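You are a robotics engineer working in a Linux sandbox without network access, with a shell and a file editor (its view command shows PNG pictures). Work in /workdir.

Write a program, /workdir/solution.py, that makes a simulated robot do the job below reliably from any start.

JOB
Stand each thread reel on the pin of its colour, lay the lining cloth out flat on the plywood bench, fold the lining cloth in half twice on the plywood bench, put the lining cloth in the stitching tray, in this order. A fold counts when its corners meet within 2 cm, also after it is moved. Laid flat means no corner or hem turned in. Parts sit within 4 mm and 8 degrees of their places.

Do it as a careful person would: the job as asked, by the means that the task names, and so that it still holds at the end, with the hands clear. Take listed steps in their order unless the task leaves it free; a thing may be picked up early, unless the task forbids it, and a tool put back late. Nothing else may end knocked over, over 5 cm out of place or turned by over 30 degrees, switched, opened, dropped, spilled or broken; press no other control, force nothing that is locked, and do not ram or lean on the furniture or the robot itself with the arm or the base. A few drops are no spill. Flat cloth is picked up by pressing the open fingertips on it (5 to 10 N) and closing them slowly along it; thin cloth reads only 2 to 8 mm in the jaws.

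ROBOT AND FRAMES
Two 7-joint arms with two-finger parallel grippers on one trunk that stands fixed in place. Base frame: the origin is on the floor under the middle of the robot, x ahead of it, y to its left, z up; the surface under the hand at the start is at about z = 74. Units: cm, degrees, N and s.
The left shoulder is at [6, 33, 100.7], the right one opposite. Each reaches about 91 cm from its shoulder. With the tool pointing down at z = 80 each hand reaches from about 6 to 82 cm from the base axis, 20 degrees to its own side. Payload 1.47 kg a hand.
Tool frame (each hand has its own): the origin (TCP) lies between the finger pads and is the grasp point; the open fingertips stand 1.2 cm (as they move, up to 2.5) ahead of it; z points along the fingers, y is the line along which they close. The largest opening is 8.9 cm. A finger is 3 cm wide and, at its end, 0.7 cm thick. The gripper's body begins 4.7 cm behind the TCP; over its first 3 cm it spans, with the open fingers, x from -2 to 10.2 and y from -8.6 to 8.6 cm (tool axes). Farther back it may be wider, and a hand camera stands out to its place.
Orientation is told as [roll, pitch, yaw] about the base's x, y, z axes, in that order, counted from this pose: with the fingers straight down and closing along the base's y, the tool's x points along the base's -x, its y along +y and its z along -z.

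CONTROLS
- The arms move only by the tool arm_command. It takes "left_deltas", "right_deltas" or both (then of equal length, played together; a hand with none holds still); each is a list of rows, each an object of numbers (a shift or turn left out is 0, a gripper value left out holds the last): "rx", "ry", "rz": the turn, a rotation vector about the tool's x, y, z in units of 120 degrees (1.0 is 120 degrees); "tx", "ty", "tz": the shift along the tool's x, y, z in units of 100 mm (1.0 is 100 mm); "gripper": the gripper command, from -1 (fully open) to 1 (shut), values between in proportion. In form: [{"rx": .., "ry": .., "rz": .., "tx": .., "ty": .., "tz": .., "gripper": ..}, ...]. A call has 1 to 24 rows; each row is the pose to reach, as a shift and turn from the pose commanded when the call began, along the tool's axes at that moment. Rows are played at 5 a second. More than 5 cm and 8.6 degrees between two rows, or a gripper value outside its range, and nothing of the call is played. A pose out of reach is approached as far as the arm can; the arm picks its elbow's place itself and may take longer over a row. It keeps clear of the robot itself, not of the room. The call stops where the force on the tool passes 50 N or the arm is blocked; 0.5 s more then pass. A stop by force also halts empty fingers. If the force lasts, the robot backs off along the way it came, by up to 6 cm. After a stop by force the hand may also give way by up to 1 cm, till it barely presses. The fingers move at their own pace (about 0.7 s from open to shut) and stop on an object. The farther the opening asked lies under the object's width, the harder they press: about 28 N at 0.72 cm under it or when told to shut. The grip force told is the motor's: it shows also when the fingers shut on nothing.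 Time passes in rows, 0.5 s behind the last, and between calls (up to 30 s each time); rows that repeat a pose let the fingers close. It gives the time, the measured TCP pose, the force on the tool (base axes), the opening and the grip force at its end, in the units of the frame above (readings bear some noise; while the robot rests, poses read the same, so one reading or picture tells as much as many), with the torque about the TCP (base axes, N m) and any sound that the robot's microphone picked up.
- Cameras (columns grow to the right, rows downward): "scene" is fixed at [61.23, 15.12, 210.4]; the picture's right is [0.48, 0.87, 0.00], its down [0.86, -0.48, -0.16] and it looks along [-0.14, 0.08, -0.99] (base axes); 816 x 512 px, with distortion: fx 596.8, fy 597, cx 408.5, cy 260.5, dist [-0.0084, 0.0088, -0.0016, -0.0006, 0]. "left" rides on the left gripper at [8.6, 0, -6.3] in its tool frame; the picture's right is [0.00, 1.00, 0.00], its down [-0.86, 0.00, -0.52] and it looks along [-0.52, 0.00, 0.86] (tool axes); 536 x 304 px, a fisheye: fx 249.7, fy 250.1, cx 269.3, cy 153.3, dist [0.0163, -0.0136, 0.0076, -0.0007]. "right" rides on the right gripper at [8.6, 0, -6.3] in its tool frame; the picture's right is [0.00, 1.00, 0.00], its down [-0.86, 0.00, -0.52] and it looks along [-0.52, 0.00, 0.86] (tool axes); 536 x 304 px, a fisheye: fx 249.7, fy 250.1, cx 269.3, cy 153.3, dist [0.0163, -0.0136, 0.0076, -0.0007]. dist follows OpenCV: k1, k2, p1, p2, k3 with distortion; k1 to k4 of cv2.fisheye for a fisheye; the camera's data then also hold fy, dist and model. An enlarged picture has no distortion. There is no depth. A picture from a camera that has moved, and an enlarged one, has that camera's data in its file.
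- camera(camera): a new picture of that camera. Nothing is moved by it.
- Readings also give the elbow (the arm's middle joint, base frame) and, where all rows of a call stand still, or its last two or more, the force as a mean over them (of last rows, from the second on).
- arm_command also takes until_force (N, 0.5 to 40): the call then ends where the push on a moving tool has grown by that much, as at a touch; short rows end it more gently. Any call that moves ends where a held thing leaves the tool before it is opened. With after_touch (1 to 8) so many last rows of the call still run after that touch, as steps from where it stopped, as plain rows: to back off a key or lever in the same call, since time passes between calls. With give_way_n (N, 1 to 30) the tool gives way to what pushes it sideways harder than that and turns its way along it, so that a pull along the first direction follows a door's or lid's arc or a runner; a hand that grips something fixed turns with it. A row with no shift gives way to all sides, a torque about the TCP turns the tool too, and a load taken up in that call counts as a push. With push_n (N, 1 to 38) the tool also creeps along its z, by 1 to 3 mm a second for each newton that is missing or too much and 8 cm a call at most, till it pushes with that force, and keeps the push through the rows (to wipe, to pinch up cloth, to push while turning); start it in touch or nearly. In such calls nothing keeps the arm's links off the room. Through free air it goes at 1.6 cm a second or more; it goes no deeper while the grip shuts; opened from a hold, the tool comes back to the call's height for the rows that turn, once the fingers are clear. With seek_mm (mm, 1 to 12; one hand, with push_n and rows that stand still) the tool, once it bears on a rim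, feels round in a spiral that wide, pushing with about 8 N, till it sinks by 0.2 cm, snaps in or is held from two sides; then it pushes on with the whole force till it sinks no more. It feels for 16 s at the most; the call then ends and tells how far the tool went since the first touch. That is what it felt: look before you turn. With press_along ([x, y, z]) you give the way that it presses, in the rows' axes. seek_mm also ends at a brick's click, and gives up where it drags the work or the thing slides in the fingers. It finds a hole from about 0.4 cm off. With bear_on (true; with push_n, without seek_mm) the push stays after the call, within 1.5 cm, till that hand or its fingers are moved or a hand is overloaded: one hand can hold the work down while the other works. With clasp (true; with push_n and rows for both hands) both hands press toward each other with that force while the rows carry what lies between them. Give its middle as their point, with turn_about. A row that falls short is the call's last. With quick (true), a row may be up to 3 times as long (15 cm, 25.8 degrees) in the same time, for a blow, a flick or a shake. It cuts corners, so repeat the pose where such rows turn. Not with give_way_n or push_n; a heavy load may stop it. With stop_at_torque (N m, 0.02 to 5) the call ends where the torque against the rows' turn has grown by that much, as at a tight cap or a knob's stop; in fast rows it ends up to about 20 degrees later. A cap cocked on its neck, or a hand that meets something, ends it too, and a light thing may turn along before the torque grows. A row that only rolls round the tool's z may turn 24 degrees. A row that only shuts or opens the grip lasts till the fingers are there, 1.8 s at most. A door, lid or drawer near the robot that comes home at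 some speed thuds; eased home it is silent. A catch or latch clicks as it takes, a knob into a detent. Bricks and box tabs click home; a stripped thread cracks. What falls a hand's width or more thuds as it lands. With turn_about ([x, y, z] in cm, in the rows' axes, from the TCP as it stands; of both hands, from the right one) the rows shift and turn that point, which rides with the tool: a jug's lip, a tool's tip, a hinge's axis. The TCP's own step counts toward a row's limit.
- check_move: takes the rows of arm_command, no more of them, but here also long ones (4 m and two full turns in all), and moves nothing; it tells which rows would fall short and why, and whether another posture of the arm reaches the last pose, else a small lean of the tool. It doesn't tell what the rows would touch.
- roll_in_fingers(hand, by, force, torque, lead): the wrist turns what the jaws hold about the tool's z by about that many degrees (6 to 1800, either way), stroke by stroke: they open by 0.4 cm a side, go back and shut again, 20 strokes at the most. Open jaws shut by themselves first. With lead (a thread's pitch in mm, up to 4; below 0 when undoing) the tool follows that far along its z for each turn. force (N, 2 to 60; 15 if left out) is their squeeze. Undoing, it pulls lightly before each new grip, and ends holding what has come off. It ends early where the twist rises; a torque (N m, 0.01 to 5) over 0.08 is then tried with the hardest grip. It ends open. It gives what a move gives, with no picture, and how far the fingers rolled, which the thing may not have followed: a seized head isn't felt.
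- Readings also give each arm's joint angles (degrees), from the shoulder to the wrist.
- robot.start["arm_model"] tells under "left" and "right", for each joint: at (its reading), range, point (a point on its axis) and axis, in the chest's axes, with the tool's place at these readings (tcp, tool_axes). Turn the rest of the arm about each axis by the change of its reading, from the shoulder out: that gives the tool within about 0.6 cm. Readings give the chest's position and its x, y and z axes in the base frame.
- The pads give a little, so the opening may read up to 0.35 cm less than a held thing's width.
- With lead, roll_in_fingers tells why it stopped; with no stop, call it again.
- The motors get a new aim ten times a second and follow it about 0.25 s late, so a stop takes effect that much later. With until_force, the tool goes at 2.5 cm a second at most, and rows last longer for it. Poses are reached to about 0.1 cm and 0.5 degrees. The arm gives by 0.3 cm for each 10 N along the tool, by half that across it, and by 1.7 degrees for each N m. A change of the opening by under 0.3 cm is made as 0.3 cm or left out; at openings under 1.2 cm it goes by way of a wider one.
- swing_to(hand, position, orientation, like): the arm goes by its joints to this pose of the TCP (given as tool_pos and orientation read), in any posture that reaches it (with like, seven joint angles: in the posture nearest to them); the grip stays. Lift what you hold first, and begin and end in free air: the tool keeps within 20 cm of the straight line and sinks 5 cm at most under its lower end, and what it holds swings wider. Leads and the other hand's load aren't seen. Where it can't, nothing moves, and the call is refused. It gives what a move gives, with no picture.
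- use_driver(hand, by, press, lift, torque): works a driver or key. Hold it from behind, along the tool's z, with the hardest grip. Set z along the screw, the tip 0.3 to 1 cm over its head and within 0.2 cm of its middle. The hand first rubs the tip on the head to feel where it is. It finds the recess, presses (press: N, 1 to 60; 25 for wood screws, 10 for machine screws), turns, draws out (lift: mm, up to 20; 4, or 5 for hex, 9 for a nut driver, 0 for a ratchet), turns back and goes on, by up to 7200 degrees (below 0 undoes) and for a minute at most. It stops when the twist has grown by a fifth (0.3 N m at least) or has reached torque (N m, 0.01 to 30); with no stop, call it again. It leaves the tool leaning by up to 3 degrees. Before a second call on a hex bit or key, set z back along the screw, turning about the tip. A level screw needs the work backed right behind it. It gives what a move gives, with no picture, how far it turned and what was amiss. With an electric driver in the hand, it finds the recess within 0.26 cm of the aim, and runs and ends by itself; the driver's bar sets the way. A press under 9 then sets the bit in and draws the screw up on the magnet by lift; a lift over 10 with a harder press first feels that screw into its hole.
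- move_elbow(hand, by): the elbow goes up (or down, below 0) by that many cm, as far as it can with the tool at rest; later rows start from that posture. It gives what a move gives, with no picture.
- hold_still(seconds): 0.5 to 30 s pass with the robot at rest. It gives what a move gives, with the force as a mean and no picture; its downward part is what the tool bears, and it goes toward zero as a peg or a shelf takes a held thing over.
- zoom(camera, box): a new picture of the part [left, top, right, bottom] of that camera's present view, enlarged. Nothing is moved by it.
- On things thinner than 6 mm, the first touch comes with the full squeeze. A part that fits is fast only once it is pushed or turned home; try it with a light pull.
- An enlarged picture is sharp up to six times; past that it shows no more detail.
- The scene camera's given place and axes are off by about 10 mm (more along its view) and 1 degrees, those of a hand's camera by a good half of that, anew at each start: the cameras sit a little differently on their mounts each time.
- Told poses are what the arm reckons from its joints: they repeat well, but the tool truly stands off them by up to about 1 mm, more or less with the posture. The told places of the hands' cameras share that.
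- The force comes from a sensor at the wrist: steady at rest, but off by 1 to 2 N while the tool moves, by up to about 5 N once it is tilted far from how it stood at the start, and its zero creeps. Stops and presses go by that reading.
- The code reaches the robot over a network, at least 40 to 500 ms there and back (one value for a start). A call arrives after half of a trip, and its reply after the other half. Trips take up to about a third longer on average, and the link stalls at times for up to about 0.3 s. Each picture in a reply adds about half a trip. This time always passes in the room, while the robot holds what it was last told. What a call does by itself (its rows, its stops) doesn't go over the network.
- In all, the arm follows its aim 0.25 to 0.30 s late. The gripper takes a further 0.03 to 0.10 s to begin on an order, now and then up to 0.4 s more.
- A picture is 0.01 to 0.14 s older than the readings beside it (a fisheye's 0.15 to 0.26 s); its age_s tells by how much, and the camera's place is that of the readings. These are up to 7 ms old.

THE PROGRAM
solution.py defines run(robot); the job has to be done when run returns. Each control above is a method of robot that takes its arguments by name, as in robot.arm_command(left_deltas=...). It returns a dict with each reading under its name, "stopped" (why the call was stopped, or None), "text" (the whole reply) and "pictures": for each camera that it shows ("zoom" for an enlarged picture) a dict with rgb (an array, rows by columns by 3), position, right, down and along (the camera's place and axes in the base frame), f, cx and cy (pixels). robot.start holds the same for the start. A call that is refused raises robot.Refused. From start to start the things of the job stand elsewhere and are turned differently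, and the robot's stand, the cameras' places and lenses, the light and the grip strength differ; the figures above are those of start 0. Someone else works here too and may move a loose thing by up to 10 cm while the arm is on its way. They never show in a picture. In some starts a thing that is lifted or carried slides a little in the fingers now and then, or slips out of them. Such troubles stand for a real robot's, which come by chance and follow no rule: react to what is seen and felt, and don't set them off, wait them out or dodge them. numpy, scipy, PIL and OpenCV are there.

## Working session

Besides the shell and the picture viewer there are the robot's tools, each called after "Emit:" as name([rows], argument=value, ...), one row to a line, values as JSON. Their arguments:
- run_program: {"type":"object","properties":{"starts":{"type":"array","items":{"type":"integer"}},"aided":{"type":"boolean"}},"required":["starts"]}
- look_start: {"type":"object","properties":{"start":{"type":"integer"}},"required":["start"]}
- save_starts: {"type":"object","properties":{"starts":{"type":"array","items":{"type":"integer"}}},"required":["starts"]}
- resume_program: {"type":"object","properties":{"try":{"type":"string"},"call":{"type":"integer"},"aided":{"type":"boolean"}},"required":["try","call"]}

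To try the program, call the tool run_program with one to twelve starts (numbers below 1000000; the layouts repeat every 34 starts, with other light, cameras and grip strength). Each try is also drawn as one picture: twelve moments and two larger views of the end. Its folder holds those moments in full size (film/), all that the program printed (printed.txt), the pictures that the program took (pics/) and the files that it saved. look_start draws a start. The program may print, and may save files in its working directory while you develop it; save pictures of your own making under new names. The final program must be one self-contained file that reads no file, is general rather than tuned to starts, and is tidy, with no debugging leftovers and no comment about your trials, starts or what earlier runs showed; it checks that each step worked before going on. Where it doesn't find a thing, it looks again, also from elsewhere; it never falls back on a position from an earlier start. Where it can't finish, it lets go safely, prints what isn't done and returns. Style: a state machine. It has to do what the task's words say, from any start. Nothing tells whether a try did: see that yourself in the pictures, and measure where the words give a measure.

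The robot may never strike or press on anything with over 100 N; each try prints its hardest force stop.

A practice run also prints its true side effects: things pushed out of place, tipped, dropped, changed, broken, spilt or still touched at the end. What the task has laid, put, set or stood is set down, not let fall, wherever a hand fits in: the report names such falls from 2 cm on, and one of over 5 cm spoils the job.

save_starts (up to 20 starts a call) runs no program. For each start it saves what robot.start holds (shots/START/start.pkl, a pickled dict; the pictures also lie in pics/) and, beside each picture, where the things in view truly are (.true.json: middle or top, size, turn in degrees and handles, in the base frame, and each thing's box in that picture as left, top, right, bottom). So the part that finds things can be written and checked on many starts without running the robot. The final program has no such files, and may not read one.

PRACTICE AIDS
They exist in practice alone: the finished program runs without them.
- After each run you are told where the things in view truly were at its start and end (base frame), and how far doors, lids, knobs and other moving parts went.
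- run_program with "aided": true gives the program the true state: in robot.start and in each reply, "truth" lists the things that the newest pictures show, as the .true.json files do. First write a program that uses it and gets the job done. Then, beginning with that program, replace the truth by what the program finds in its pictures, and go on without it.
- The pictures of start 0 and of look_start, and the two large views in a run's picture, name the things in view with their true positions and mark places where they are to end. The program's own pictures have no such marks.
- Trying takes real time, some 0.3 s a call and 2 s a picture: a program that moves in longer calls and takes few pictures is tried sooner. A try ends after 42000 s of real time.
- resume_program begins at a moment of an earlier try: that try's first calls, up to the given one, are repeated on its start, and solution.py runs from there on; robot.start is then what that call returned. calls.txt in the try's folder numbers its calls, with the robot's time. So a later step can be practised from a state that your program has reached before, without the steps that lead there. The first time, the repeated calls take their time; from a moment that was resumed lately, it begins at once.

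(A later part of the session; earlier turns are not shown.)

Emit:
run_program(starts=[238,240,243,245,247,250,253,256,260,263,267,270], aided=true)

```text
start 238: the program ran to its end; ended at 658 s after 249 calls; force stops 0; side effects: lining is still touched; picture: runs/114_start238/film.png
truly, at the start (base frame, cm): stitching tray middle [53.3, 0.9, 76.7], turned -153.0 degrees; thread reel middle [54.4, 77.3, 76.8], turned -40.0 degrees; thread reel middle [28.7, 57.0, 76.8], turned -42.0 degrees; thread reel middle [39.7, 68.0, 77.7], turned -96.0 degrees; thread reel middle [45.8, 67.3, 77.7], turned -96.0 degrees; thread reel middle [29.0, 50.9, 76.8], turned 16.0 degrees; lining cloth middle [47.6, 37.5, 76.3], its own corners [[54.3, 44.1, 74.9], [58.1, 34.3, 74.6], [41.0, 28.3, 74.1], [37.5, 48.6, 74.1]], 26% lying open; plywood bench top [59.5, 30.7, 74.0], turned -90.0 degrees; stitching tray top [51.8, 4.0, 74.5], turned -153.0 degrees; reel board middle [39.7, 68.0, 74.4], turned -96.0 degrees
truly, at the end (base frame, cm): stitching tray middle [53.3, 0.9, 76.7], turned -153.0 degrees; thread reel middle [54.4, 77.3, 76.8], turned -40.0 degrees; thread reel middle [40.0, 78.0, 76.8], turned -28.0 degrees; thread reel middle [39.7, 68.0, 77.7], turned -96.0 degrees; thread reel middle [45.8, 67.3, 77.7], turned -96.0 degrees; thread reel middle [46.1, 78.0, 76.8], turned 162.0 degrees; lining cloth middle [44.3, 44.1, 74.7], its own corners [[66.3, 59.8, 75.4], [61.8, 24.5, 75.3], [30.8, 29.6, 76.3], [32.5, 60.4, 77.8]], 77% lying open; plywood bench top [59.5, 30.7, 74.0], turned -90.0 degrees; stitching tray top [51.8, 4.0, 74.5], turned -153.0 degrees; reel board middle [39.7, 68.0, 74.4], turned -96.0 degrees
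WATCHDOG

start 240: the program ran to its end; ended at 553 s after 248 calls; force stops 0; side effects: none; picture: runs/114_start240/film.png
truly, at the start (base frame, cm): stitching tray middle [63.2, -34.2, 76.7], turned -149.0 degrees; thread reel middle [64.3, 15.7, 76.8], turned 73.0 degrees; thread reel middle [58.1, 17.5, 76.8], turned -144.0 degrees; thread reel middle [45.5, 34.2, 77.7], turned -97.0 degrees; thread reel middle [51.6, 33.4, 77.7], turned -97.0 degrees; thread reel middle [53.7, 48.8, 76.8], turned -70.0 degrees; lining cloth middle [48.6, 7.0, 76.3], its own corners [[53.9, 9.9, 74.1], [57.2, -1.1, 75.0], [39.8, -0.8, 74.0], [42.4, 18.3, 74.1]], 25% lying open; plywood bench top [64.5, -4.3, 74.0], turned -90.0 degrees; stitching tray top [61.4, -31.2, 74.5], turned -149.0 degrees; reel board middle [45.5, 34.2, 74.4], turned -97.0 degrees
truly, at the end (base frame, cm): stitching tray middle [63.2, -34.2, 76.7], turned -149.0 degrees; thread reel middle [46.0, 44.5, 76.8], turned 106.0 degrees; thread reel middle [58.1, 44.5, 76.8], turned -129.0 degrees; thread reel middle [45.5, 34.2, 77.7], turned -97.0 degrees; thread reel middle [51.6, 33.4, 77.7], turned -97.0 degrees; thread reel middle [53.7, 48.8, 76.8], turned -70.0 degrees; lining cloth middle [60.5, -31.9, 74.8], its own corners [[73.0, -37.2, 74.8], [73.3, -36.4, 75.2], [73.0, -36.9, 75.2], [73.3, -37.1, 74.8]], 26% lying open; plywood bench top [64.5, -4.3, 74.0], turned -90.0 degrees; stitching tray top [61.4, -31.2, 74.5], turned -149.0 degrees; reel board middle [45.5, 34.2, 74.4], turned -97.0 degrees
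WATCHDOG

start 243: the program ran to its end; ended at 852 s after 311 calls; force stops 0; side effects: lining is still touched; picture: runs/114_start243/film.png
truly, at the start (base frame, cm): stitching tray middle [68.5, -28.2, 76.7], turned 44.0 degrees; thread reel middle [35.5, 30.8, 76.8], turned 74.0 degrees; thread reel middle [36.1, 47.2, 76.8], turned -54.0 degrees; thread reel middle [39.4, 39.8, 77.7], turned -88.0 degrees; thread reel middle [45.6, 40.0, 77.7], turned -88.0 degrees; thread reel middle [61.4, 52.7, 76.8], turned -126.0 degrees; lining cloth middle [45.8, 9.6, 76.3], its own corners [[49.3, 15.0, 74.0], [56.6, 4.3, 74.1], [45.1, 0.0, 74.1], [36.5, 19.4, 74.1]], 27% lying open; plywood bench top [59.5, 0.7, 74.0], turned -90.0 degrees; stitching tray top [70.9, -30.7, 74.5], turned 44.0 degrees; reel board middle [39.4, 39.8, 74.4], turned -88.0 degrees
truly, at the end (base frame, cm): stitching tray middle [68.5, -28.2, 76.7], turned 44.0 degrees; thread reel middle [51.8, 50.0, 76.8], turned 96.0 degrees; thread reel middle [36.1, 47.2, 76.8], turned -54.0 degrees; thread reel middle [39.4, 39.8, 77.7], turned -88.0 degrees; thread reel middle [45.6, 40.0, 77.7], turned -88.0 degrees; thread reel middle [61.4, 52.7, 76.8], turned -126.0 degrees; lining cloth middle [42.2, 15.5, 74.7], its own corners [[61.6, 36.4, 74.3], [64.9, -0.4, 74.1], [25.9, -4.7, 77.8], [23.3, 31.7, 79.1]], 94% lying open; plywood bench top [59.5, 0.7, 74.0], turned -90.0 degrees; stitching tray top [70.9, -30.7, 74.5], turned 44.0 degrees; reel board middle [39.4, 39.8, 74.4], turned -88.0 degrees
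WATCHDOG

start 245: the program ran to its end; ended at 786 s after 292 calls; force stops 0; side effects: lining is still touched; picture: runs/114_start245/film.png
truly, at the start (base frame, cm): stitching tray middle [50.9, -32.0, 76.7], turned -96.0 degrees; thread reel middle [53.3, 10.6, 76.8], turned -10.0 degrees; thread reel middle [49.4, 16.3, 76.8], turned 171.0 degrees; thread reel middle [39.7, 31.9, 77.7], turned -94.0 degrees; thread reel middle [45.9, 31.5, 77.7], turned -94.0 degrees; thread reel middle [33.1, 11.2, 76.8], turned 82.0 degrees; lining cloth middle [45.4, -3.4, 76.1], its own corners [[51.3, 2.8, 74.1], [56.0, -7.7, 74.1], [42.2, -14.9, 74.1], [33.3, 7.3, 74.1]], 28% lying open; plywood bench top [59.5, -9.3, 74.0], turned -90.0 degrees; stitching tray top [47.4, -31.7, 74.5], turned -96.0 degrees; reel board middle [39.7, 31.9, 74.4], turned -94.0 degrees
truly, at the end (base frame, cm): stitching tray middle [50.9, -32.0, 76.7], turned -96.0 degrees; thread reel middle [64.0, 41.4, 76.8], turned 24.0 degrees; thread reel middle [58.1, 41.5, 76.8], turned -158.0 degrees; thread reel middle [41.9, 28.8, 77.7], turned -87.0 degrees; thread reel middle [48.1, 28.9, 77.7], turned -88.0 degrees; thread reel middle [52.0, 41.4, 76.8], turned -36.0 degrees; lining cloth middle [43.0, 5.3, 74.5], its own corners [[35.6, 16.4, 74.1], [31.3, -10.8, 75.6], [65.1, -4.2, 74.2], [55.9, 25.3, 74.1]], 73% lying open; plywood bench top [59.5, -9.3, 74.0], turned -90.0 degrees; stitching tray top [47.4, -31.7, 74.5], turned -96.0 degrees; reel board middle [41.9, 28.8, 74.4], turned -87.0 degrees
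WATCHDOG

start 247: the program ran to its end; ended at 824 s after 343 calls; force stops 0; side effects: lining is still touched; picture: runs/114_start247/film.png
truly, at the start (base frame, cm): stitching tray middle [55.5, -36.1, 76.7], turned 106.0 degrees; thread reel middle [40.3, 48.7, 76.8], turned 136.0 degrees; thread reel middle [60.4, 38.8, 76.8], turned 157.0 degrees; thread reel middle [43.8, 34.9, 77.7], turned -94.0 degrees; thread reel middle [50.0, 34.4, 77.7], turned -94.0 degrees; thread reel middle [37.8, 26.0, 76.8], turned 85.0 degrees; lining cloth middle [52.6, 5.1, 76.2], its own corners [[56.8, 11.5, 74.1], [63.7, 3.3, 74.8], [47.3, -6.2, 74.1], [41.2, 14.5, 74.1]], 27% lying open; plywood bench top [64.5, -4.3, 74.0], turned -90.0 degrees; stitching tray top [58.9, -35.1, 74.5], turned 106.0 degrees; reel board middle [43.8, 34.9, 74.4], turned -94.0 degrees
truly, at the end (base frame, cm): stitching tray middle [55.5, -36.1, 76.7], turned 106.0 degrees; thread reel middle [40.3, 48.7, 76.8], turned 136.0 degrees; thread reel middle [60.4, 38.8, 76.8], turned 157.0 degrees; thread reel middle [43.8, 34.9, 77.7], turned -94.0 degrees; thread reel middle [50.0, 34.4, 77.7], turned -94.0 degrees; thread reel middle [57.9, 45.0, 76.8], turned 110.0 degrees; lining cloth middle [35.5, 0.3, 74.2], its own corners [[25.2, 19.5, 74.1], [25.2, -18.1, 74.1], [25.4, -18.3, 74.9], [25.6, 18.9, 74.2]], 51% lying open; plywood bench top [64.5, -4.3, 74.0], turned -90.0 degrees; stitching tray top [58.9, -35.1, 74.5], turned 106.0 degrees; reel board middle [43.8, 34.9, 74.4], turned -94.0 degrees
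WATCHDOG

start 250: the program ran to its end; ended at 494 s after 198 calls; force stops 0; side effects: none; picture: runs/114_start250/film.png
truly, at the start (base frame, cm): stitching tray middle [72.5, -31.7, 76.7], turned 169.0 degrees; thread reel middle [52.7, 17.9, 76.8], turned 156.0 degrees; thread reel middle [46.8, 21.6, 76.8], turned 67.0 degrees; thread reel middle [42.5, 38.3, 77.7], turned -102.0 degrees; thread reel middle [48.5, 37.0, 77.7], turned -102.0 degrees; thread reel middle [36.3, 42.1, 77.7], turned -136.0 degrees; lining cloth middle [50.1, -1.8, 76.1], its own corners [[54.4, 3.2, 74.1], [59.9, -4.1, 77.0], [45.2, -12.0, 74.0], [39.7, 7.4, 74.1]], 28% lying open; plywood bench top [64.5, -4.3, 74.0], turned -90.0 degrees; stitching tray top [73.2, -28.3, 74.5], turned 169.0 degrees; reel board middle [42.5, 38.3, 74.4], turned -102.0 degrees
truly, at the end (base frame, cm): stitching tray middle [72.5, -31.7, 76.7], turned 169.0 degrees; thread reel middle [46.0, 48.5, 76.8], turned -30.0 degrees; thread reel middle [51.9, 48.6, 76.8], turned -134.0 degrees; thread reel middle [42.5, 38.3, 77.7], turned -102.0 degrees; thread reel middle [48.5, 37.0, 77.7], turned -102.0 degrees; thread reel middle [36.3, 42.1, 77.7], turned -136.0 degrees; lining cloth middle [74.9, -31.8, 75.0], its own corners [[86.9, -25.4, 74.9], [86.9, -24.7, 74.9], [86.5, -25.3, 75.4], [86.8, -26.1, 74.8]], 26% lying open; plywood bench top [64.5, -4.3, 74.0], turned -90.0 degrees; stitching tray top [73.2, -28.3, 74.5], turned 169.0 degrees; reel board middle [42.5, 38.3, 74.4], turned -102.0 degrees
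WATCHDOG

start 253: the program ran to its end; ended at 577 s after 236 calls; force stops 0; side effects: none; picture: runs/114_start253/film.png
truly, at the start (base frame, cm): stitching tray middle [50.8, -33.0, 76.7], turned -87.0 degrees; thread reel middle [32.4, 17.8, 76.8], turned 32.0 degrees; thread reel middle [46.3, 15.1, 76.8], turned -138.0 degrees; thread reel middle [38.5, 31.4, 77.7], turned -89.0 degrees; thread reel middle [44.6, 31.6, 77.7], turned -89.0 degrees; thread reel middle [25.2, 23.5, 76.8], turned -121.0 degrees; lining cloth middle [45.4, -3.4, 76.1], its own corners [[51.3, 2.8, 74.1], [56.0, -7.7, 74.1], [42.2, -14.9, 74.1], [33.3, 7.3, 74.1]], 28% lying open; plywood bench top [59.5, -9.3, 74.0], turned -90.0 degrees; stitching tray top [47.3, -33.2, 74.5], turned -87.0 degrees; reel board middle [38.4, 31.4, 74.4], turned -89.0 degrees
truly, at the end (base frame, cm): stitching tray middle [50.8, -33.0, 76.7], turned -87.0 degrees; thread reel middle [64.0, 41.5, 76.8], turned 144.0 degrees; thread reel middle [51.9, 41.5, 76.8], turned 48.0 degrees; thread reel middle [38.5, 31.4, 77.7], turned -89.0 degrees; thread reel middle [44.6, 31.6, 77.7], turned -89.0 degrees; thread reel middle [58.0, 41.5, 76.8], turned -30.0 degrees; lining cloth middle [46.6, -32.5, 75.1], its own corners [[56.4, -23.5, 75.3], [56.1, -27.0, 74.7], [56.9, -25.7, 74.7], [56.3, -23.1, 74.9]], 25% lying open; plywood bench top [59.5, -9.3, 74.0], turned -90.0 degrees; stitching tray top [47.3, -33.2, 74.5], turned -87.0 degrees; reel board middle [38.4, 31.4, 74.4], turned -89.0 degrees
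WATCHDOG

start 256: the program ran to its end; ended at 627 s after 238 calls; force stops 0; side effects: none; picture: runs/114_start256/film.png
truly, at the start (base frame, cm): stitching tray middle [63.0, -32.4, 76.7], turned 63.0 degrees; thread reel middle [65.7, 44.2, 76.8], turned 161.0 degrees; thread reel middle [74.5, 21.3, 76.8], turned -153.0 degrees; thread reel middle [46.4, 32.8, 77.7], turned -87.0 degrees; thread reel middle [52.6, 33.1, 77.7], turned -87.0 degrees; thread reel middle [32.4, 41.5, 76.8], turned 93.0 degrees; lining cloth middle [48.5, 6.9, 76.3], its own corners [[52.6, 10.3, 74.2], [58.0, 1.7, 74.9], [42.6, -6.4, 74.1], [35.9, 17.3, 74.0]], 27% lying open; plywood bench top [64.5, -4.2, 74.0], turned -90.0 degrees; stitching tray top [66.2, -34.0, 74.5], turned 63.0 degrees; reel board middle [46.4, 32.8, 74.4], turned -87.0 degrees
truly, at the end (base frame, cm): stitching tray middle [63.0, -32.4, 76.7], turned 63.0 degrees; thread reel middle [65.7, 44.2, 76.8], turned 161.0 degrees; thread reel middle [52.2, 43.1, 76.8], turned -132.0 degrees; thread reel middle [46.4, 32.8, 77.7], turned -87.0 degrees; thread reel middle [52.6, 33.1, 77.7], turned -87.0 degrees; thread reel middle [32.4, 41.5, 76.8], turned 93.0 degrees; lining cloth middle [68.5, -33.6, 74.8], its own corners [[54.9, -36.0, 74.8], [55.0, -36.6, 75.1], [55.3, -35.5, 75.6], [55.1, -36.0, 74.7]], 27% lying open; plywood bench top [64.5, -4.2, 74.0], turned -90.0 degrees; stitching tray top [66.2, -34.0, 74.5], turned 63.0 degrees; reel board middle [46.4, 32.8, 74.4], turned -87.0 degrees
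WATCHDOG

start 260: the program ran to its end; ended at 624 s after 271 calls; force stops 0; side effects: none; picture: runs/114_start260/film.png
truly, at the start (base frame, cm): stitching tray middle [53.8, -37.4, 76.7], turned -69.0 degrees; thread reel middle [33.3, 44.3, 76.8], turned 19.0 degrees; thread reel middle [43.1, 45.4, 76.8], turned 151.0 degrees; thread reel middle [43.1, 33.2, 77.7], turned -85.0 degrees; thread reel middle [49.3, 33.7, 77.7], turned -85.0 degrees; thread reel middle [40.0, 23.2, 76.8], turned 30.0 degrees; lining cloth middle [48.4, 7.2, 76.6], its own corners [[52.5, 12.0, 74.1], [59.0, 1.9, 74.9], [43.2, -0.6, 74.1], [41.2, 17.0, 74.1]], 23% lying open; plywood bench top [64.5, -4.3, 74.0], turned -90.0 degrees; stitching tray top [50.5, -38.7, 74.5], turned -69.0 degrees; reel board middle [43.1, 33.2, 74.4], turned -85.0 degrees
truly, at the end (base frame, cm): stitching tray middle [53.8, -37.4, 76.7], turned -69.0 degrees; thread reel middle [33.3, 44.3, 76.8], turned 19.0 degrees; thread reel middle [43.1, 45.4, 76.8], turned 151.0 degrees; thread reel middle [43.1, 33.2, 77.7], turned -85.0 degrees; thread reel middle [49.3, 33.7, 77.7], turned -85.0 degrees; thread reel middle [52.1, 43.5, 76.8], turned 59.0 degrees; lining cloth middle [50.1, -38.4, 74.8], its own corners [[57.1, -26.6, 74.8], [56.9, -26.4, 74.8], [57.0, -26.9, 74.9], [56.9, -27.0, 74.7]], 26% lying open; plywood bench top [64.5, -4.3, 74.0], turned -90.0 degrees; stitching tray top [50.5, -38.7, 74.5], turned -69.0 degrees; reel board middle [43.1, 33.2, 74.4], turned -85.0 degrees
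WATCHDOG

start 263: the program ran to its end; ended at 802 s after 326 calls; force stops 0; side effects: none; picture: runs/114_start263/film.png
truly, at the start (base frame, cm): stitching tray middle [61.5, -39.6, 76.7], turned -100.0 degrees; thread reel middle [65.5, 43.1, 76.8], turned -119.0 degrees; thread reel middle [56.0, 47.1, 76.8], turned -56.0 degrees; thread reel middle [42.3, 35.7, 77.7], turned -94.0 degrees; thread reel middle [48.4, 35.2, 77.7], turned -94.0 degrees; thread reel middle [35.4, 23.5, 76.8], turned 75.0 degrees; lining cloth middle [44.4, 5.8, 76.2], its own corners [[48.8, 7.6, 74.1], [51.1, -2.8, 77.3], [35.4, -4.2, 74.1], [36.7, 20.6, 74.1]], 28% lying open; plywood bench top [59.5, -4.3, 74.0], turned -90.0 degrees; stitching tray top [58.1, -39.0, 74.5], turned -100.0 degrees; reel board middle [42.3, 35.7, 74.4], turned -94.0 degrees
truly, at the end (base frame, cm): stitching tray middle [61.5, -39.6, 76.7], turned -100.0 degrees; thread reel middle [65.5, 43.1, 76.8], turned -119.0 degrees; thread reel middle [56.0, 47.1, 76.8], turned -56.0 degrees; thread reel middle [42.3, 35.7, 77.7], turned -94.0 degrees; thread reel middle [48.4, 35.2, 77.7], turned -94.0 degrees; thread reel middle [46.0, 46.0, 76.8], turned 162.0 degrees; lining cloth middle [41.6, 4.7, 74.1], its own corners [[60.7, -16.9, 74.1], [23.0, -17.2, 74.1], [22.7, 26.1, 74.1], [60.0, 26.2, 74.1]], 99% lying open; plywood bench top [59.5, -4.3, 74.0], turned -90.0 degrees; stitching tray top [58.1, -39.0, 74.5], turned -100.0 degrees; reel board middle [42.3, 35.7, 74.4], turned -94.0 degrees
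WATCHDOG

start 267: the program ran to its end; ended at 532 s after 247 calls; force stops 0; side effects: none; picture: runs/114_start267/film.png
truly, at the start (base frame, cm): stitching tray middle [54.1, -30.9, 76.7], turned -40.0 degrees; thread reel middle [24.7, 54.2, 76.8], turned -15.0 degrees; thread reel middle [35.0, 22.7, 76.8], turned -2.0 degrees; thread reel middle [40.7, 38.8, 77.7], turned -104.0 degrees; thread reel middle [46.7, 37.2, 77.7], turned -104.0 degrees; thread reel middle [48.6, 53.7, 76.8], turned 105.0 degrees; lining cloth middle [43.0, 4.6, 76.0], its own corners [[47.5, 11.3, 74.1], [55.6, 0.9, 74.8], [41.5, -7.4, 74.1], [28.6, 15.7, 74.1]], 33% lying open; plywood bench top [59.5, 0.7, 74.0], turned -90.0 degrees; stitching tray top [51.8, -33.6, 74.5], turned -40.0 degrees; reel board middle [40.7, 38.8, 74.4], turned -104.0 degrees
truly, at the end (base frame, cm): stitching tray middle [54.1, -30.9, 76.7], turned -40.0 degrees; thread reel middle [24.7, 54.2, 76.8], turned -15.0 degrees; thread reel middle [52.1, 48.9, 76.8], turned 9.0 degrees; thread reel middle [40.7, 38.8, 77.7], turned -104.0 degrees; thread reel middle [46.7, 37.2, 77.7], turned -104.0 degrees; thread reel middle [48.6, 53.7, 76.8], turned 105.0 degrees; lining cloth middle [53.4, -33.0, 74.9], its own corners [[53.0, -46.4, 75.5], [53.2, -46.8, 74.7], [53.2, -46.8, 75.1], [53.6, -46.9, 75.4]], 26% lying open; plywood bench top [59.5, 0.7, 74.0], turned -90.0 degrees; stitching tray top [51.8, -33.6, 74.5], turned -40.0 degrees; reel board middle [40.7, 38.8, 74.4], turned -104.0 degrees
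WATCHDOG

start 270: the program ran to its end; ended at 609 s after 267 calls; force stops 0; side effects: none; picture: runs/114_start270/film.png
truly, at the start (base frame, cm): stitching tray middle [53.0, -10.6, 76.7], turned 7.0 degrees; thread reel middle [38.1, 61.0, 76.8], turned -121.0 degrees; thread reel middle [36.0, 69.9, 76.8], turned 132.0 degrees; thread reel middle [47.3, 54.0, 77.7], turned -86.0 degrees; thread reel middle [53.5, 54.4, 77.7], turned -86.0 degrees; thread reel middle [64.6, 64.7, 76.8], turned -42.0 degrees; lining cloth middle [45.6, 24.1, 76.3], its own corners [[49.5, 28.9, 74.1], [55.7, 19.3, 74.1], [38.7, 12.8, 74.1], [34.6, 36.5, 74.1]], 29% lying open; plywood bench top [64.5, 15.7, 74.0], turned -90.0 degrees; stitching tray top [53.5, -14.0, 74.5], turned 7.0 degrees; reel board middle [47.3, 54.0, 74.4], turned -86.0 degrees
truly, at the end (base frame, cm): stitching tray middle [53.0, -10.6, 76.7], turned 7.0 degrees; thread reel middle [38.1, 61.0, 76.8], turned -121.0 degrees; thread reel middle [36.0, 69.9, 76.8], turned 132.0 degrees; thread reel middle [46.4, 50.5, 77.7], turned -78.0 degrees; thread reel middle [52.5, 51.8, 77.7], turned -78.0 degrees; thread reel middle [64.6, 64.7, 76.8], turned -42.0 degrees; lining cloth middle [50.8, -15.9, 74.9], its own corners [[40.8, -6.4, 74.7], [41.3, -6.4, 74.8], [41.2, -6.6, 74.9], [41.0, -6.2, 74.7]], 26% lying open; plywood bench top [64.5, 15.7, 74.0], turned -90.0 degrees; stitching tray top [53.5, -14.0, 74.5], turned 7.0 degrees; reel board middle [46.4, 50.5, 74.4], turned -78.0 degrees
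WATCHDOG
```

```bash
cd /workdir/dev; python seq.py 114 | cut -c1-900
```

```text
238 [#68 401] L [#88 982] L [#109 1118] L [#129 1258] L [#149 1347] L [#170 1290] L [#192 1523 m2.1] L [#213 1420] L [#235 1226] L
240 [#45 378] L [#64 1320] L [#83 1516 m3.7] B [#94 1611 m1.2] L [#113 1528 m3.8] B [#126 1617 m0.9] pat [#164 1618 m0.7] F1 w0.2 w0.2 [#181 819 m0.7 S1.0] F2 w0.65 [#195 413 m0.7 S1.5] pe [#208 414 m0.7 S1.2] P [#217 409 m0.6 S0.8] P T w0.32 [#236 411 m0.5 S1.0] pt DONE
243 [#32 409] Li !stopped in row 16 (left hand): t rec La [#50 568] L [#70 670] L [#94 1315] L [#113 1473 m4.2] B [#124 1591 m0.8] pat [#150 1594 m0.7] F1 w0.2 w0.2 [#168 820 m1.7 S1.7] F2 w0.36 [#182 791 m1.9 S1.6] L [#200 746] L [#218 1561 m2.3] L [#238 1513 m4.0] B [#251 1609 m1.1] pat [#284 1612 m0.7] F1 w0.2 w0.0 [#299 1547 m3.1] L
245 [#59 427] L [#77 730] L [#95 1297] L [#115 1508 m4.5] B [#126 1597 m0.5] pat [#158 1598 m0.5] F1 Li !stopped in row 19 (left hand): t rec La [#176 665] Li !stopped in row 10 (right hand):  rec La [#195 670] L [#214 783] L [#233 1083] Li !stopped in row 24 (right hand):  rec [#250 281 m4.4 S13.9] L [#266 626] L [#285 1246] Li
247 [#34 416] L [#53 766] L [#72 1376] L [#90 1531 m1.9] B [#103 1610 m0.7] pat [#144 1609 m0.6] F1 w0.21 w0.24 [#160 818 m0.7 S0.4] F2 w0.28 [#172 751 m2.6 S1.8] L [#189 660] L [#213 809 m0.6 S0.4] L [#231 809 m0.5 S0.9] L [#250 869 m1.6 S3.7] L [#268 1498 m3.1] L [#287 1530 m1.8] B [#298 1629 m0.4] pat [#331 1627 m0.4] F1 w0.24 w0.24
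250 [#50 434] L [#68 1105] L [#86 1578 m0.7] pat [#122 1589 m0.6] F1 w0.2 w0.2 [#140 816 m0.7 S0.8] F2 w0.64 [#154 408 m0.4 S1.9] pe [#167 409 m0.4 S2.0] P [#176 409 m0.6 S1.2] P T w0.31 [#196 404 m1.0 S1.4] pt DONE
253 [#67 427] L [#85 1589 m0.9] pat [#123 1592 m0.6] F1 w0.19 w0.19 [#140 815 m1.6 S1.5] F2 w0.43 [#154 411 m0.7 S2.2] pe [#167 412 m0.6 S2.0] P [#177 387 m1.8 S0.9] P T w0.29 [#188 391 m1.6 S1.1] P [#197 388 m1.8 S1.0] P [#206 385 m2.1 S0.7] P T w0.29 [#224 380 m1.2 S4.8] pt DONE
256 [#32 426] L [#50 1544 m2.5] L [#70 1403] B [#82 1503 m3.0] L [#102 1545 m2.9] B [#116 1621 m0.7] pat [#154 1620 m0.6] F1 w0.24 w0.19 [#171 825 m0.9 S0.4] F2 w0.41 [#184 416 m0.8 S1.7] pe [#197 419 m0.8 S1.5] P [#207 415 m0.6 S1.0] P T w0.36 [#225 409 m0.3 S1.1] pt DONE
260 [#32 339] L [#50 1376] L [#68 1292] B [#80 1592 m1.3] pat [#119 1595 m1.3] L [#137 1550 m1.9] B [#149 1615 m0.6] pat [#187 1615 m0.5] F1 w0.21 w0.21 [#204 822 m0.9 S0.5] F2 w0.6 [#218 412 m0.6 S1.5] pe [#231 413 m0.7 S1.5] P [#241 413 m0.5 S0.7] P T w0.31 [#259 407 m0.3 S0.6] pt DONE
263 [#34 430] L [#52 1392] L [#72 1489 m3.1] B [#83 1633 m0.6] pat [#113 1635 m0.7] F1 w0.19 w0.19 [#131 828 m1.2 S1.3] F2 w0.59 [#145 420 m0.7 S0.5] pe [#158 422 m0.7 S0.5] P [#168 420 m0.7 S1.1] P T w0.28 [#179 416 m0.7 S0.9] P T w0.19 [#190 417 m0.7 S1.0] P [#200 417 m0.8 S1.1] P T w0.28 [#220 385 m1.7 S3.5] sk [#228 291] L [#243 503] L [#262 758] L [#280 837] L [#297 1463 m3.6] L [#315 1519 m2.7] B
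267 [#32 507] L [#50 1351] L [#70 1511 m2.2] B [#82 1604 m1.8] L [#101 1497 m4.0] B [#114 1621 m0.6] pat [#151 1620 m0.6] F1 w0.21 w0.27 [#168 817 m1.3 S1.0] F2 w0.39 [#182 419 m1.0 S2.1] pe [#195 419 m1.0 S2.0] P [#205 412 m0.7 S1.5] P [#214 411 m0.5 S1.4] P T w0.33 [#234 411 m0.5 S0.8] pt DONE
270 [#22 443] L [#42 1539 m2.3] L [#62 1485] B [#76 1576] L [#97 1336] B [#111 1429] L [#133 1483] B [#147 1612 m0.8] pat [#180 1615 m0.5] F1 w0.2 w0.2 [#199 818 m0.8 S2.0] F2 w0.4 [#212 412 m0.6 S1.1] pe [#227 412 m0.6 S0.8] P [#238 406 m0.7 S0.6] P T w0.36 [#255 399 m0.9 S0.5] pt DONE
```

```bash
cd /workdir; for s in 253 263 240 250 256 260 267 270; do echo == $s; grep -A14 "STATE put_in_tray" runs/114_start$s/log.txt | grep -E "PINCH|NOTE" | cut -c1-200; done; awk '/STATE put_in_tray/{n++} n>=2' runs/114_start253/log.txt | head -50 | cut -c1-220
```

```text
== 253
  PINCH right spot [20.35 -7.8 ] in 0 ridge True open 2.1744138595739164 F 5.0 h90 lean [-0. -7.] -> w 0.29
  NOTE jaw over 0.7 S 1.6 up [ 0.  -0.2 -0.6  0.1] x [-3.2 -2.4 -3.7 -3.4] y [ 0.9 -0.5 -0.4  0.4]
  PINCH right spot [20.35 -7.74] in 0 ridge True open 2.1059236939515764 F 5.0 h90 lean [-0. -7.] -> w 0.29
  NOTE jaw over 0.7 S 1.6 up [ 0.2 -0.3 -0.5  0.2] x [-3.1 -2.5 -3.6 -3.4] y [ 0.8 -0.6 -0.2  0.1]
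== 263
  PINCH right spot [ 20.05 -10.85] in 0 ridge True open 1.914650095181076 F 5.0 h90 lean [ -0. -16.] -> w 0.28
  NOTE jaw over 1.3 S 1.0 up [-0.8 -0.2  0.  -0.6] x [-2.5 -2.3 -2.  -2.2] y [-0.4 -0.1 -0.  -0.4]
  PINCH right spot [ 20.05 -11.05] in 0 ridge True open 1.914650095181076 F 5.0 h90 lean [ -0. -16.] -> w 0.19
  NOTE jaw over 0.8 S 1.2 up [-0.8 -0.4  0.  -0.6] x [-2.4 -1.8 -1.8 -2. ] y [-0.6 -0.5 -0.  -0.6]
  PINCH right spot [20.05 -9.26] in 0 ridge True open 1.914650095181076 F 5.0 h90 lean [ -0. -16.] -> w 0.28
  NOTE jaw over 1.2 S 1.1 up [-0.8 -0.2  0.  -0.5] x [-2.4 -1.9 -1.8 -2. ] y [-0.3 -0.1  0.  -0.3]
== 240
  PINCH right spot [25.35 -6.24] in 0 ridge True open 2.8185390121503615 F 5.0 h90 lean [-0. -7.] -> w 0.32
  NOTE jaw over 1.7 S 0.7 up [1.8 1.9 2.3 1.6] x [-1.9 -2.3 -2.1 -2.1] y [-0.   0.   0.1 -0.1]
== 250
  PINCH right spot [25.45 -9.96] in 0 ridge True open 2.6845994715838866 F 5.0 h90 lean [ -0. -16.] -> w 0.31
  NOTE jaw over 1.5 S 1.4 up [0.7 0.9 1.6 0.4] x [-2.3 -2.9 -2.3 -1.6] y [-0.1  0.   0.1 -0. ]
== 256
  PINCH right spot [25.35 -7.59] in 0 ridge True open 2.5992662237867155 F 5.0 h90 lean [0. 0.] -> w 0.36
  NOTE jaw over 1.4 S 1.0 up [1.5 1.5 1.9 1.2] x [-2.  -2.6 -1.7 -1.9] y [-0.   0.1  0.1 -0.1]
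== 260
  PINCH right spot [25.35 -9.04] in 0 ridge True open 2.747662960373655 F 5.0 h90 lean [ -0. -16.] -> w 0.31
  NOTE jaw over 1.6 S 1.0 up [0.9 1.4 1.5 0.6] x [-2.3 -2.6 -2.1 -2. ] y [-0.   0.   0.  -0.1]
== 267
  PINCH right spot [20.35 -0.85] in 0 ridge True open 2.1908015512168086 F 5.0 h90 lean [0. 7.] -> w 0.33
  NOTE jaw over 1.3 S 0.8 up [1.5 1.2 1.4 1.4] x [-2.  -1.8 -2.  -2.5] y [ 0.1 -0.1 -0.1  0. ]
== 270
  PINCH left spot [25.55 15.6 ] in 0 ridge True open 2.1280252395042982 F 5.0 h-90 lean [-0. 28.] -> w 0.36
  NOTE jaw over 1.0 S 0.8 up [1.6 1.7 2.  1.3] x [2.5 1.8 1.7 2.1] y [-0.1 -0.1 -0.1  0.1]
STATE put_in_tray
  #207 [501.7s real 880 cpu 21] swing  R [18.34 -7.41 91.04] h90 l[23. -7.] w2.16 F[-0.2 -0.3  1. ] T[0.03 0.06 0.01] dq 137 off 2.5
  #208 [503.0s real 881 cpu 21] arm_c  R [18.43 -7.48 83.23] h90 l[23. -7.] w2.16 F[0.3 0.2 0.3] T[ 0.06 -0.02  0.01]
      C 20.1,-10.9,74.6 20.2,-10.5,74.1 20.0,-11.2,74.2 19.8,-11.1,74.3 0.25 76.6
  #209 [506.0s real 883 cpu 21] arm_c {'until_force': 15.0} R [17.66 -7.22 78.04] h90 l[23. -7.] w2.16 F[-0.2 -0.2  0.9] T[0.02 0.05 0.01]
      C 20.1,-10.9,74.6 20.2,-10.5,74.1 20.0,-11.2,74.2 19.8,-11.1,74.3 0.25 76.6
  #210 [507.5s real 886 cpu 21] arm_c  R [18.46 -7.47 76.2 ] h90 l[23. -7.] w2.16 F[-0.2 -0.1  1.7] T[0.04 0.06 0.01]
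      C 20.0,-11.0,74.6 20.2,-10.5,74.1 20.0,-11.4,74.3 19.8,-11.3,74.4 0.25 76.6
  #211 [508.6s real 889 cpu 21] arm_c  R [18.52 -7.41 76.12] h90 l[23. -7.] w2.16 F[-1.6 -1.2  5.6] T[-0.02  0.07  0.03]
      C 20.0,-10.9,74.7 20.2,-10.5,74.1 20.0,-11.4,74.2 19.9,-11.2,74.4 0.25 76.6
  #212 [512.5s real 905 cpu 21] arm_c  R [20.14 -7.44 77.59] h90 l[23. -7.] w0.29 F[-0.2 -0.4  0.9] T[0.04 0.07 0.  ]
      C 21.7,-10.8,76.2 20.6,-10.3,75.2 21.0,-11.4,75.3 21.0,-11.1,76.0 0.24 76.5
  PINCH right spot [20.35 -7.74] in 0 ridge True open 2.1059236939515764 F 5.0 h90 lean [-0. -7.] -> w 0.29
  NOTE jaw over 0.7 S 1.6 up [ 0.2 -0.3 -0.5  0.2] x [-3.1 -2.5 -3.6 -3.4] y [ 0.8 -0.6 -0.2  0.1]
  #213 [514.2s real 914 cpu 21] arm_c  R [21.   -7.51 79.59] h90 l[ 0. -7.] w0.29 F[-0.6  0.1  0.6] T[-0.14 -0.    0.02]
      C 21.8,-10.9,77.8 20.5,-10.4,77.1 21.2,-11.6,77.3 21.2,-11.3,77.8 0.24 78.3
  #214 [515.5s real 921 cpu 21] arm_c  R [21.83 -6.8  81.62] h90 l[ 0. -7.] w0.29 F[-0.3 -0.1  0.2] T[-0.08  0.02  0.02]
      C 22.7,-10.1,79.8 21.4,-9.8,79.1 22.1,-10.8,79.3 22.2,-10.5,79.8 0.22 80.3
  #215 [519.0s real 938 cpu 21] arm_c  R [ 29.98   0.44 109.11] h90 l[ 0. -7.] w0.29 F[-0.1  0.   0.1] T[-0.05  0.01  0.02]
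      C 30.8,-2.9,107.4 29.2,-2.5,106.8 30.4,-3.6,106.6 30.4,-3.3,107.3 0.08 107.7
  #216 [522.2s real 953 cpu 21] swing  R [ 30.45 -48.35 109.26] h-47 l[-38.  35.] w0.29 F[ 1.   0.4 -0.2] T[-0.15  0.   -0.  ] dq 106 off 0.5
  TRAIL hands 1 dir 39 run 33 right [ 54.35 -26.58  75.83] h-93 l[-15.   6.] hung h-48 l[-38.  36.]
  #217 [524.7s real 963 cpu 21] arm_c  R [ 30.6  -48.38 104.22] h-47 l[-38.  35.] w0.29 F[ 0.8 -0.2 -0.5] T[-0.09 -0.07  0.01]
      C 27.1,-46.0,105.3 29.3,-45.0,103.8 28.6,-44.5,105.0 28.2,-45.4,105.5 0.09 105.5
  #218 [530.2s real 993 cpu 21] arm_c  R [ 52.82 -27.11  81.09] h-93 l[-14.   7.] w0.29 F[-0.8 -0.4  0.6] T[ 0.14 -0.03 -0.02]
      C 51.5,-23.4,79.3 53.7,-27.5,78.1 54.2,-25.6,78.6 52.8,-23.6,79.4 0.23 79.9
  #219 [532.6s real 1006 cpu 21] arm_c {'until_force': 15.0} R [ 54.92 -26.76  78.28] h-92 l[-15.   6.] w0.29 F[-0.6  0.   2.7] T[-0.07 -0.03 -0.01]
      C 53.3,-23.2,76.7 55.7,-27.0,75.0 56.1,-25.0,75.4 54.9,-23.3,76.6 0.24 77.3
  #220 [535.5s real 1017 cpu 21] arm_c  R [ 55.24 -26.78  78.45] h-93 l[-15.   6.] w3.0 F[-0.2  0.2  0.3] T[0.04 0.03 0.02]
      C 54.6,-23.0,76.2 55.9,-27.4,74.7 55.9,-24.7,74.7 55.1,-23.1,76.2 0.24 77.2
  #221 [539.4s real 1021 cpu 21] arm_c  R [ 42.22 -26.81  90.9 ] h-93 l[-14.   7.] w3.0 F[0.5 0.  0.4] T[-0.06  0.    0.01]
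      C 54.6,-23.0,76.2 55.9,-27.4,74.7 55.9,-24.7,74.7 55.1,-23.1,76.2 0.24 77.2
STATE look_at_cloth
  #222 [542.6s real 1023 cpu 21] swing  R [ 21.   -58.96 101.  ] h-45 l[ 0. -0.] w3.0 F[0.  0.3 0.1] T[-0.03  0.04  0.02] dq 107 off 1.9
  #223 camera scene
  #224 zoom scene
  MISFIT 22.41 16.51 1.21 bare -14.4
  LOOK #224 area 380 sides [18.19 21.83 17.34 20.59] uneven 0.7 folds 2 stuck 0 (0.24, [[54.6, -23.0, 76.2], [55.9, -27.4, 74.7], [55.9, -24.7, 74.7], [55.1, -23.1, 76.2]])
STATE pat_in_tray
  #225 [547.2s real 1028 cpu 22] swing  R [ 50.51 -27.89  91.  ] h-87 l[ 0. -0.] w3.0 F[-0.3 -0.3  0. ] T[ 0.05 -0.04  0.01] dq 108 off 6.7
  #226 [548.7s real 1029 cpu 22] arm_c  R [ 50.5  -27.96  83.46] h-87 l[-0.  0.] w0.0 F[0.1 0.  0.3] T[-0.01 -0.02  0.01]
      C 54.6,-23.0,76.2 55.9,-27.4,74.7 55.9,-24.7,74.7 55.1,-23.1,76.2 0.24 77.2
  #227 [551.5s real 1033 cpu 22] arm_c {'until_force': 15.0} R [ 50.45 -28.    78.75] h-87 l[ 0. -0.] w0.0 F[-0.4  0.2  0.8] T[0.05 0.04 0.01]
      C 54.7,-23.1,76.3 55.9,-27.4,74.7 56.0,-24.7,74.7 55.2,-23.1,76.2 0.24 77.2
  #228 [553.0s real 1040 cpu 22] arm_c  R [ 50.7  -27.97  77.31] h-88 l[0. 0.] w0.0 F[-2.2 -1.8  9.5] T[-0.01 -0.08  0.  ]
      C 54.7,-23.4,76.5 55.6,-27.1,74.7 55.9,-24.8,74.7 55.1,-23.0,76.1 0.24 77.0
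  #229 [558.7s real 1065 cpu 22] arm_c  R [ 54.09 -27.81  79.14] h-87 l[-0.  0.] w0.0 F[-0.5 -0.2  0.4] T[ 0.06 -0.02  0.01]
      C 55.7,-23.3,75.6 55.8,-26.9,74.7 56.6,-25.4,74.7 55.8,-23.0,75.2 0.25 77.2
  #230 [564.4s real 1084 cpu 22] arm_c  R [ 52.82 -25.02  77.81] h-87 l[-0.  0.] w0.0 F[-0.5  0.2  0.1] T[0.09 0.03 0.01]
      C 56.2,-23.5,75.5 56.0,-27.0,74.7 56.8,-25.7,74.7 56.2,-23.2,74.9 0.25 76.9
```

```bash
cd /workdir; awk '/STATE put_in_tray/{n++} n>=3' runs/114_start263/log.txt | head -40 | cut -c1-220; echo; awk '/STATE put_in_tray/{n++} n==1' runs/114_start263/log.txt | head -20 | cut -c1-220; ls dev | tr '\n' ' '
```

```text
STATE put_in_tray
  #201 [475.6s real 941 cpu 20] swing  R [18.15 -8.61 90.97] h90 l[ 23. -16.] w1.92 F[ 0.6 -0.6 -0.3] T[ 0.02  0.06 -0.02] dq 139 off 2.4
  #202 [476.8s real 942 cpu 20] arm_c  R [18.27 -8.67 83.43] h90 l[ 23. -16.] w1.92 F[ 0.5 -0.1  0.1] T[ 0.04  0.01 -0.03]
      C 19.1,-11.8,74.1 18.5,-11.2,74.2 18.4,-10.9,74.2 18.8,-11.6,74.0 0.26 75.1
  #203 [479.7s real 944 cpu 20] arm_c {'until_force': 15.0} R [17.41 -8.07 78.23] h90 l[ 23. -16.] w1.92 F[ 0.7 -0.7  0. ] T[ 0.07  0.1  -0.02]
      C 19.1,-11.8,74.1 18.5,-11.2,74.2 18.4,-10.9,74.2 18.8,-11.6,74.0 0.26 75.1
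  #204 [481.1s real 947 cpu 20] arm_c  R [18.22 -8.63 76.49] h90 l[ 23. -16.] w1.92 F[-0.7 -0.8  3.8] T[-0.02  0.05 -0.01]
      C 19.1,-11.8,74.1 18.6,-11.2,74.3 18.6,-10.9,74.4 18.9,-11.5,74.0 0.26 75.1
  #205 [484.9s real 967 cpu 20] arm_c  R [19.77 -8.6  77.82] h90 l[ 23. -16.] w0.28 F[-0.2 -0.4  1.5] T[ 0.04  0.06 -0.02]
      C 20.6,-11.8,75.5 20.6,-11.1,76.0 20.6,-11.0,76.2 20.5,-11.3,75.7 0.25 76.4
  PINCH right spot [20.05 -9.26] in 0 ridge True open 1.914650095181076 F 5.0 h90 lean [ -0. -16.] -> w 0.28
  NOTE jaw over 1.2 S 1.1 up [-0.8 -0.2  0.  -0.5] x [-2.4 -1.9 -1.8 -2. ] y [-0.3 -0.1  0.  -0.3]
  #206 [486.6s real 977 cpu 20] arm_c  R [20.81 -8.63 79.71] h90 l[ -0. -16.] w0.28 F[ 0.4 -0.3 -0.4] T[0.02 0.03 0.  ]
      C 20.7,-11.8,77.1 20.8,-11.1,77.7 20.8,-11.0,77.9 20.6,-11.5,77.1 0.25 78.1
  #207 [488.0s real 987 cpu 20] arm_c  R [21.33 -7.55 81.84] h99 l[  4. -24.] w0.28 F[ 0.8 -0.3 -0.6] T[ 0.07 -0.    0.  ]
      C 21.6,-11.1,79.8 21.8,-10.3,80.2 21.8,-10.1,80.4 21.5,-10.8,79.7 0.24 80.4
  #208 [491.4s real 1009 cpu 20] arm_c  R [ 28.68   0.32 110.22] h120 l[ 25. -39.] w0.28 F[ 0.7 -0.9 -0.8] T[-0.    0.03  0.01]
      C 29.7,-3.4,109.4 30.4,-2.4,109.5 30.2,-2.2,109.7 29.7,-3.3,109.2 0.08 109.7
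  #209 [494.2s real 1025 cpu 20] swing  R [ 78.07 -24.33 109.96] h121 l[ 34. -50.] w0.28 F[ 0.6 -0.8 -0.6] T[-0.    0.01 -0.01] dq 46 off 2.2
  TRAIL hands 1 dir -151 run 33 right [ 49.91 -42.37  75.91] h77 l[ -4. -16.] hung h122 l[ 34. -51.]
  #210 [497.4s real 1041 cpu 20] arm_c  R [ 78.1  -24.58 104.98] h122 l[ 34. -51.] w0.28 F[ 0.4 -0.7 -0.9] T[-0.01 -0.06 -0.02]
      C 79.1,-28.4,104.8 80.2,-27.6,104.9 79.9,-27.1,105.1 79.0,-28.4,104.5 0.08 105.1
  #211 [503.0s real 1072 cpu 20] arm_c  R [ 53.64 -40.71  82.81] h83 l[  1. -21.] w0.28 F[ 0.2 -0.4 -0.4] T[ 0.01  0.03 -0.01]
      C 52.3,-41.0,80.2 53.5,-43.5,80.8 53.5,-43.2,81.0 52.1,-40.7,79.7 0.22 81.0
  #212 [504.2s real 1078 cpu 20] arm_c  R [ 52.34 -42.06  81.08] h77 l[ -4. -15.] w0.28 F[ 0.5 -0.3  0.1] T[ 0.04  0.04 -0.03]
      C 51.0,-41.9,78.4 51.8,-44.6,78.8 51.8,-44.4,79.0 50.8,-41.5,78.0 0.23 79.4
  #213 [506.5s real 1091 cpu 20] arm_c {'until_force': 15.0} R [ 50.31 -41.78  78.64] h76 l[ -3. -15.] w0.28 F[ 1.8 -0.5  6.6] T[ 0.01  0.07 -0.01]
      C 48.4,-42.1,75.7 49.8,-44.3,76.5 49.8,-44.1,76.7 48.9,-41.4,75.3 0.24 77.0
  #214 [508.7s real 1101 cpu 20] arm_c  R [ 49.81 -41.67  77.92] h77 l[ -4. -16.] w3.04 F[ 0.2 -0.7  0.6] T[ 0.09  0.06 -0.01]
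      C 48.9,-42.6,74.7 49.8,-44.4,75.8 49.9,-44.2,75.8 49.5,-41.2,74.7 0.24 77.0
  #215 [512.3s real 1109 cpu 20] arm_c  R [ 31.15 -40.31  91.01] h77 l[ -4. -16.] w3.04 F[ 0.8 -0.4 -0.2] T[ 0.13  0.01 -0.02]
      C 48.1,-42.0,74.7 48.5,-44.1,76.0 48.1,-43.5,76.1 48.6,-40.9,74.7 0.24 77.0
STATE look_at_cloth
  #216 [514.9s real 1111 cpu 20] swing  R [ 36.09 -49.63 100.02] h16 l[-2. -8.] w3.04 F[ 0.8 -0.5  0. ] T[ 0.11 -0.09 -0.01] dq 52 off 0.3
  #217 [516.7s real 1112 cpu 20] swing  R [ 20.94 -58.93 100.98] h-45 l[ 0. -0.] w3.04 F[ 0.6 -0.7  0.1] T[ 0.01 -0.14 -0.01] dq 34 off 1.9
  #218 camera scene
  #219 [519.4s real 1115 cpu 21] swing  R [ 53.06 -38.37 103.39] h-6 l[25. -3.] w3.04 F[ 1.  -0.8  0.2] T[ 0.11 -0.14 -0.02] dq 51 off 0.5
  #220 camera right
  MISFIT 21.48 15.58 1.70 bare -10.7
  LOOK #220 area 385 sides [21.52 16.85 22.05 18.27] uneven 0.6 folds 2 stuck 0 (0.24, [[48.1, -42.0, 74.7], [48.5, -44.1, 76.0], [48.1, -43.5, 76.1], [48.6, -40.9, 74.7]])

STATE put_in_tray
  #169 [408.5s real 825 cpu 17] swing  R [ 18.2  -10.2   90.94] h90 l[ 23. -16.] w3.04 F[ 1.1 -0.2 -0.1] T[ 0.12  0.   -0.02] dq 138 off 2.7
  #170 [409.7s real 826 cpu 17] arm_c  R [ 18.17 -10.31  83.49] h90 l[ 23. -16.] w1.92 F[ 0.6 -0.3 -0.2] T[ 0.04  0.01 -0.02]
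      C 19.1,-13.4,74.1 18.4,-13.1,74.1 18.4,-12.6,74.3 18.8,-13.3,74.0 0.26 75.3
  #171 [412.6s real 828 cpu 17] arm_c {'until_force': 15.0} R [17.37 -9.68 78.17] h90 l[ 23. -16.] w1.92 F[ 0.8 -0.4 -0.2] T[ 0.06  0.04 -0.02]
      C 19.1,-13.4,74.1 18.4,-13.1,74.1 18.4,-12.6,74.3 18.8,-13.3,74.0 0.26 75.3
  #172 [414.0s real 831 cpu 17] arm_c  R [ 18.3  -10.14  76.52] h90 l[ 23. -16.] w1.95 F[-0.4 -0.2  3.1] T[-0.03  0.05 -0.01]
      C 19.2,-13.5,74.1 18.4,-13.1,74.1 18.6,-12.7,74.3 18.9,-13.3,74.1 0.26 75.2
  #173 [417.9s real 849 cpu 17] arm_c  R [ 19.92 -10.13  77.8 ] h90 l[ 23. -16.] w0.28 F[ 0.6 -0.2 -0.1] T[ 0.09 -0.02 -0.02]
      C 20.6,-13.4,75.5 20.7,-13.0,76.1 20.7,-12.7,76.2 20.6,-13.1,75.6 0.25 76.4
  PINCH right spot [ 20.05 -10.85] in 0 ridge True open 1.914650095181076 F 5.0 h90 lean [ -0. -16.] -> w 0.28
  NOTE jaw over 1.3 S 1.0 up [-0.8 -0.2  0.  -0.6] x [-2.5 -2.3 -2.  -2.2] y [-0.4 -0.1 -0.  -0.4]
  #174 [418.8s real 854 cpu 17] arm_c  R [ 19.79 -10.22  77.74] h90 l[ 23. -16.] w0.28 F[ 0.5 -0.3  0.6] T[ 0.04  0.02 -0.02]
      C 20.6,-13.5,75.4 20.6,-13.1,76.0 20.6,-12.8,76.1 20.5,-13.1,75.6 0.25 76.3
  #175 [421.0s real 861 cpu 17] arm_c  R [17.84 -9.99 77.34] h90 l[ 23. -16.] w1.92 F[ 0.5 -0.4  0. ] T[ 0.03  0.04 -0.03]
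      C 19.4,-13.6,74.1 18.9,-13.1,74.1 19.0,-12.8,74.3 19.2,-13.4,74.1 0.26 75.2
  #176 [423.2s real 863 cpu 17] arm_c  R [15.87 -8.7  91.05] h90 l[ 23. -16.] w1.92 F[ 0.1 -0.5 -0.3] T[-0.03  0.03 -0.02]
      C 19.4,-13.6,74.1 18.9,-13.1,74.1 19.0,-12.8,74.3 19.2,-13.4,74.1 0.26 75.2
STATE look_at_cloth
  #177 [426.9s real 866 cpu 17] swing  R [ 20.98 -58.99 100.98] h-45 l[-0.  0.] w1.92 F[0.7 0.2 0. ] T[-0.08 -0.07  0.  ] dq 140 off 1.8
acc.py backs.py bd.py c1.py c2.py c3.py cant.py common.py corn.py crimp.py crs.py crs2.py cs.py cz.py d2.py diag.py dry.py dry10.py dry11.py dry12.py dry13.py dry14.py dry15.py dry16.py dry17.py dry18.py dry19.py dry20.py dry21.py dry22.py dry3.py dry4.py dry5.py dry6.py dry7.py dry8.py dry9.py e113.py e114.py e115.py e15.py e2.py ed.py edge.py edge2.py ends.py ev.py f1.py f2log.py f2o.py f2s.py f2t.py fb.py ff.py flats.py folds.py fr.py g34.py hc.py hc2.py hem.py hg.py hp.py ikfit.py ins.py k1.py k2.py k3.py k4.py k5.py k6.py last.sh lay.py lay34.py lays.py lays2.py lc.py lib.py lifts.py lk.py ln.sh looks.py ly.py mkres.py mock.py mockc.py mockd.py mockl.py moment.py mont.py moved.py mp.py mz.py ns.py nw.py offs.py outl.py ov.py ov2.py par.sh pc2.py pics.py pk.py plan34.py rack.py recal.py rl.py room.py rows.py rp.py s1.py s2.py s3.py seat.py seq.py sg.py sides.py sl.py slide.py sp.py sq.py st.py t1.py t9.py tab.py tips.py tops_data.py tops_stat.py tops_test.py tr.py tri.py trp.py two.py us.py wc.py why.py wr.py z.sh zs.py 
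```

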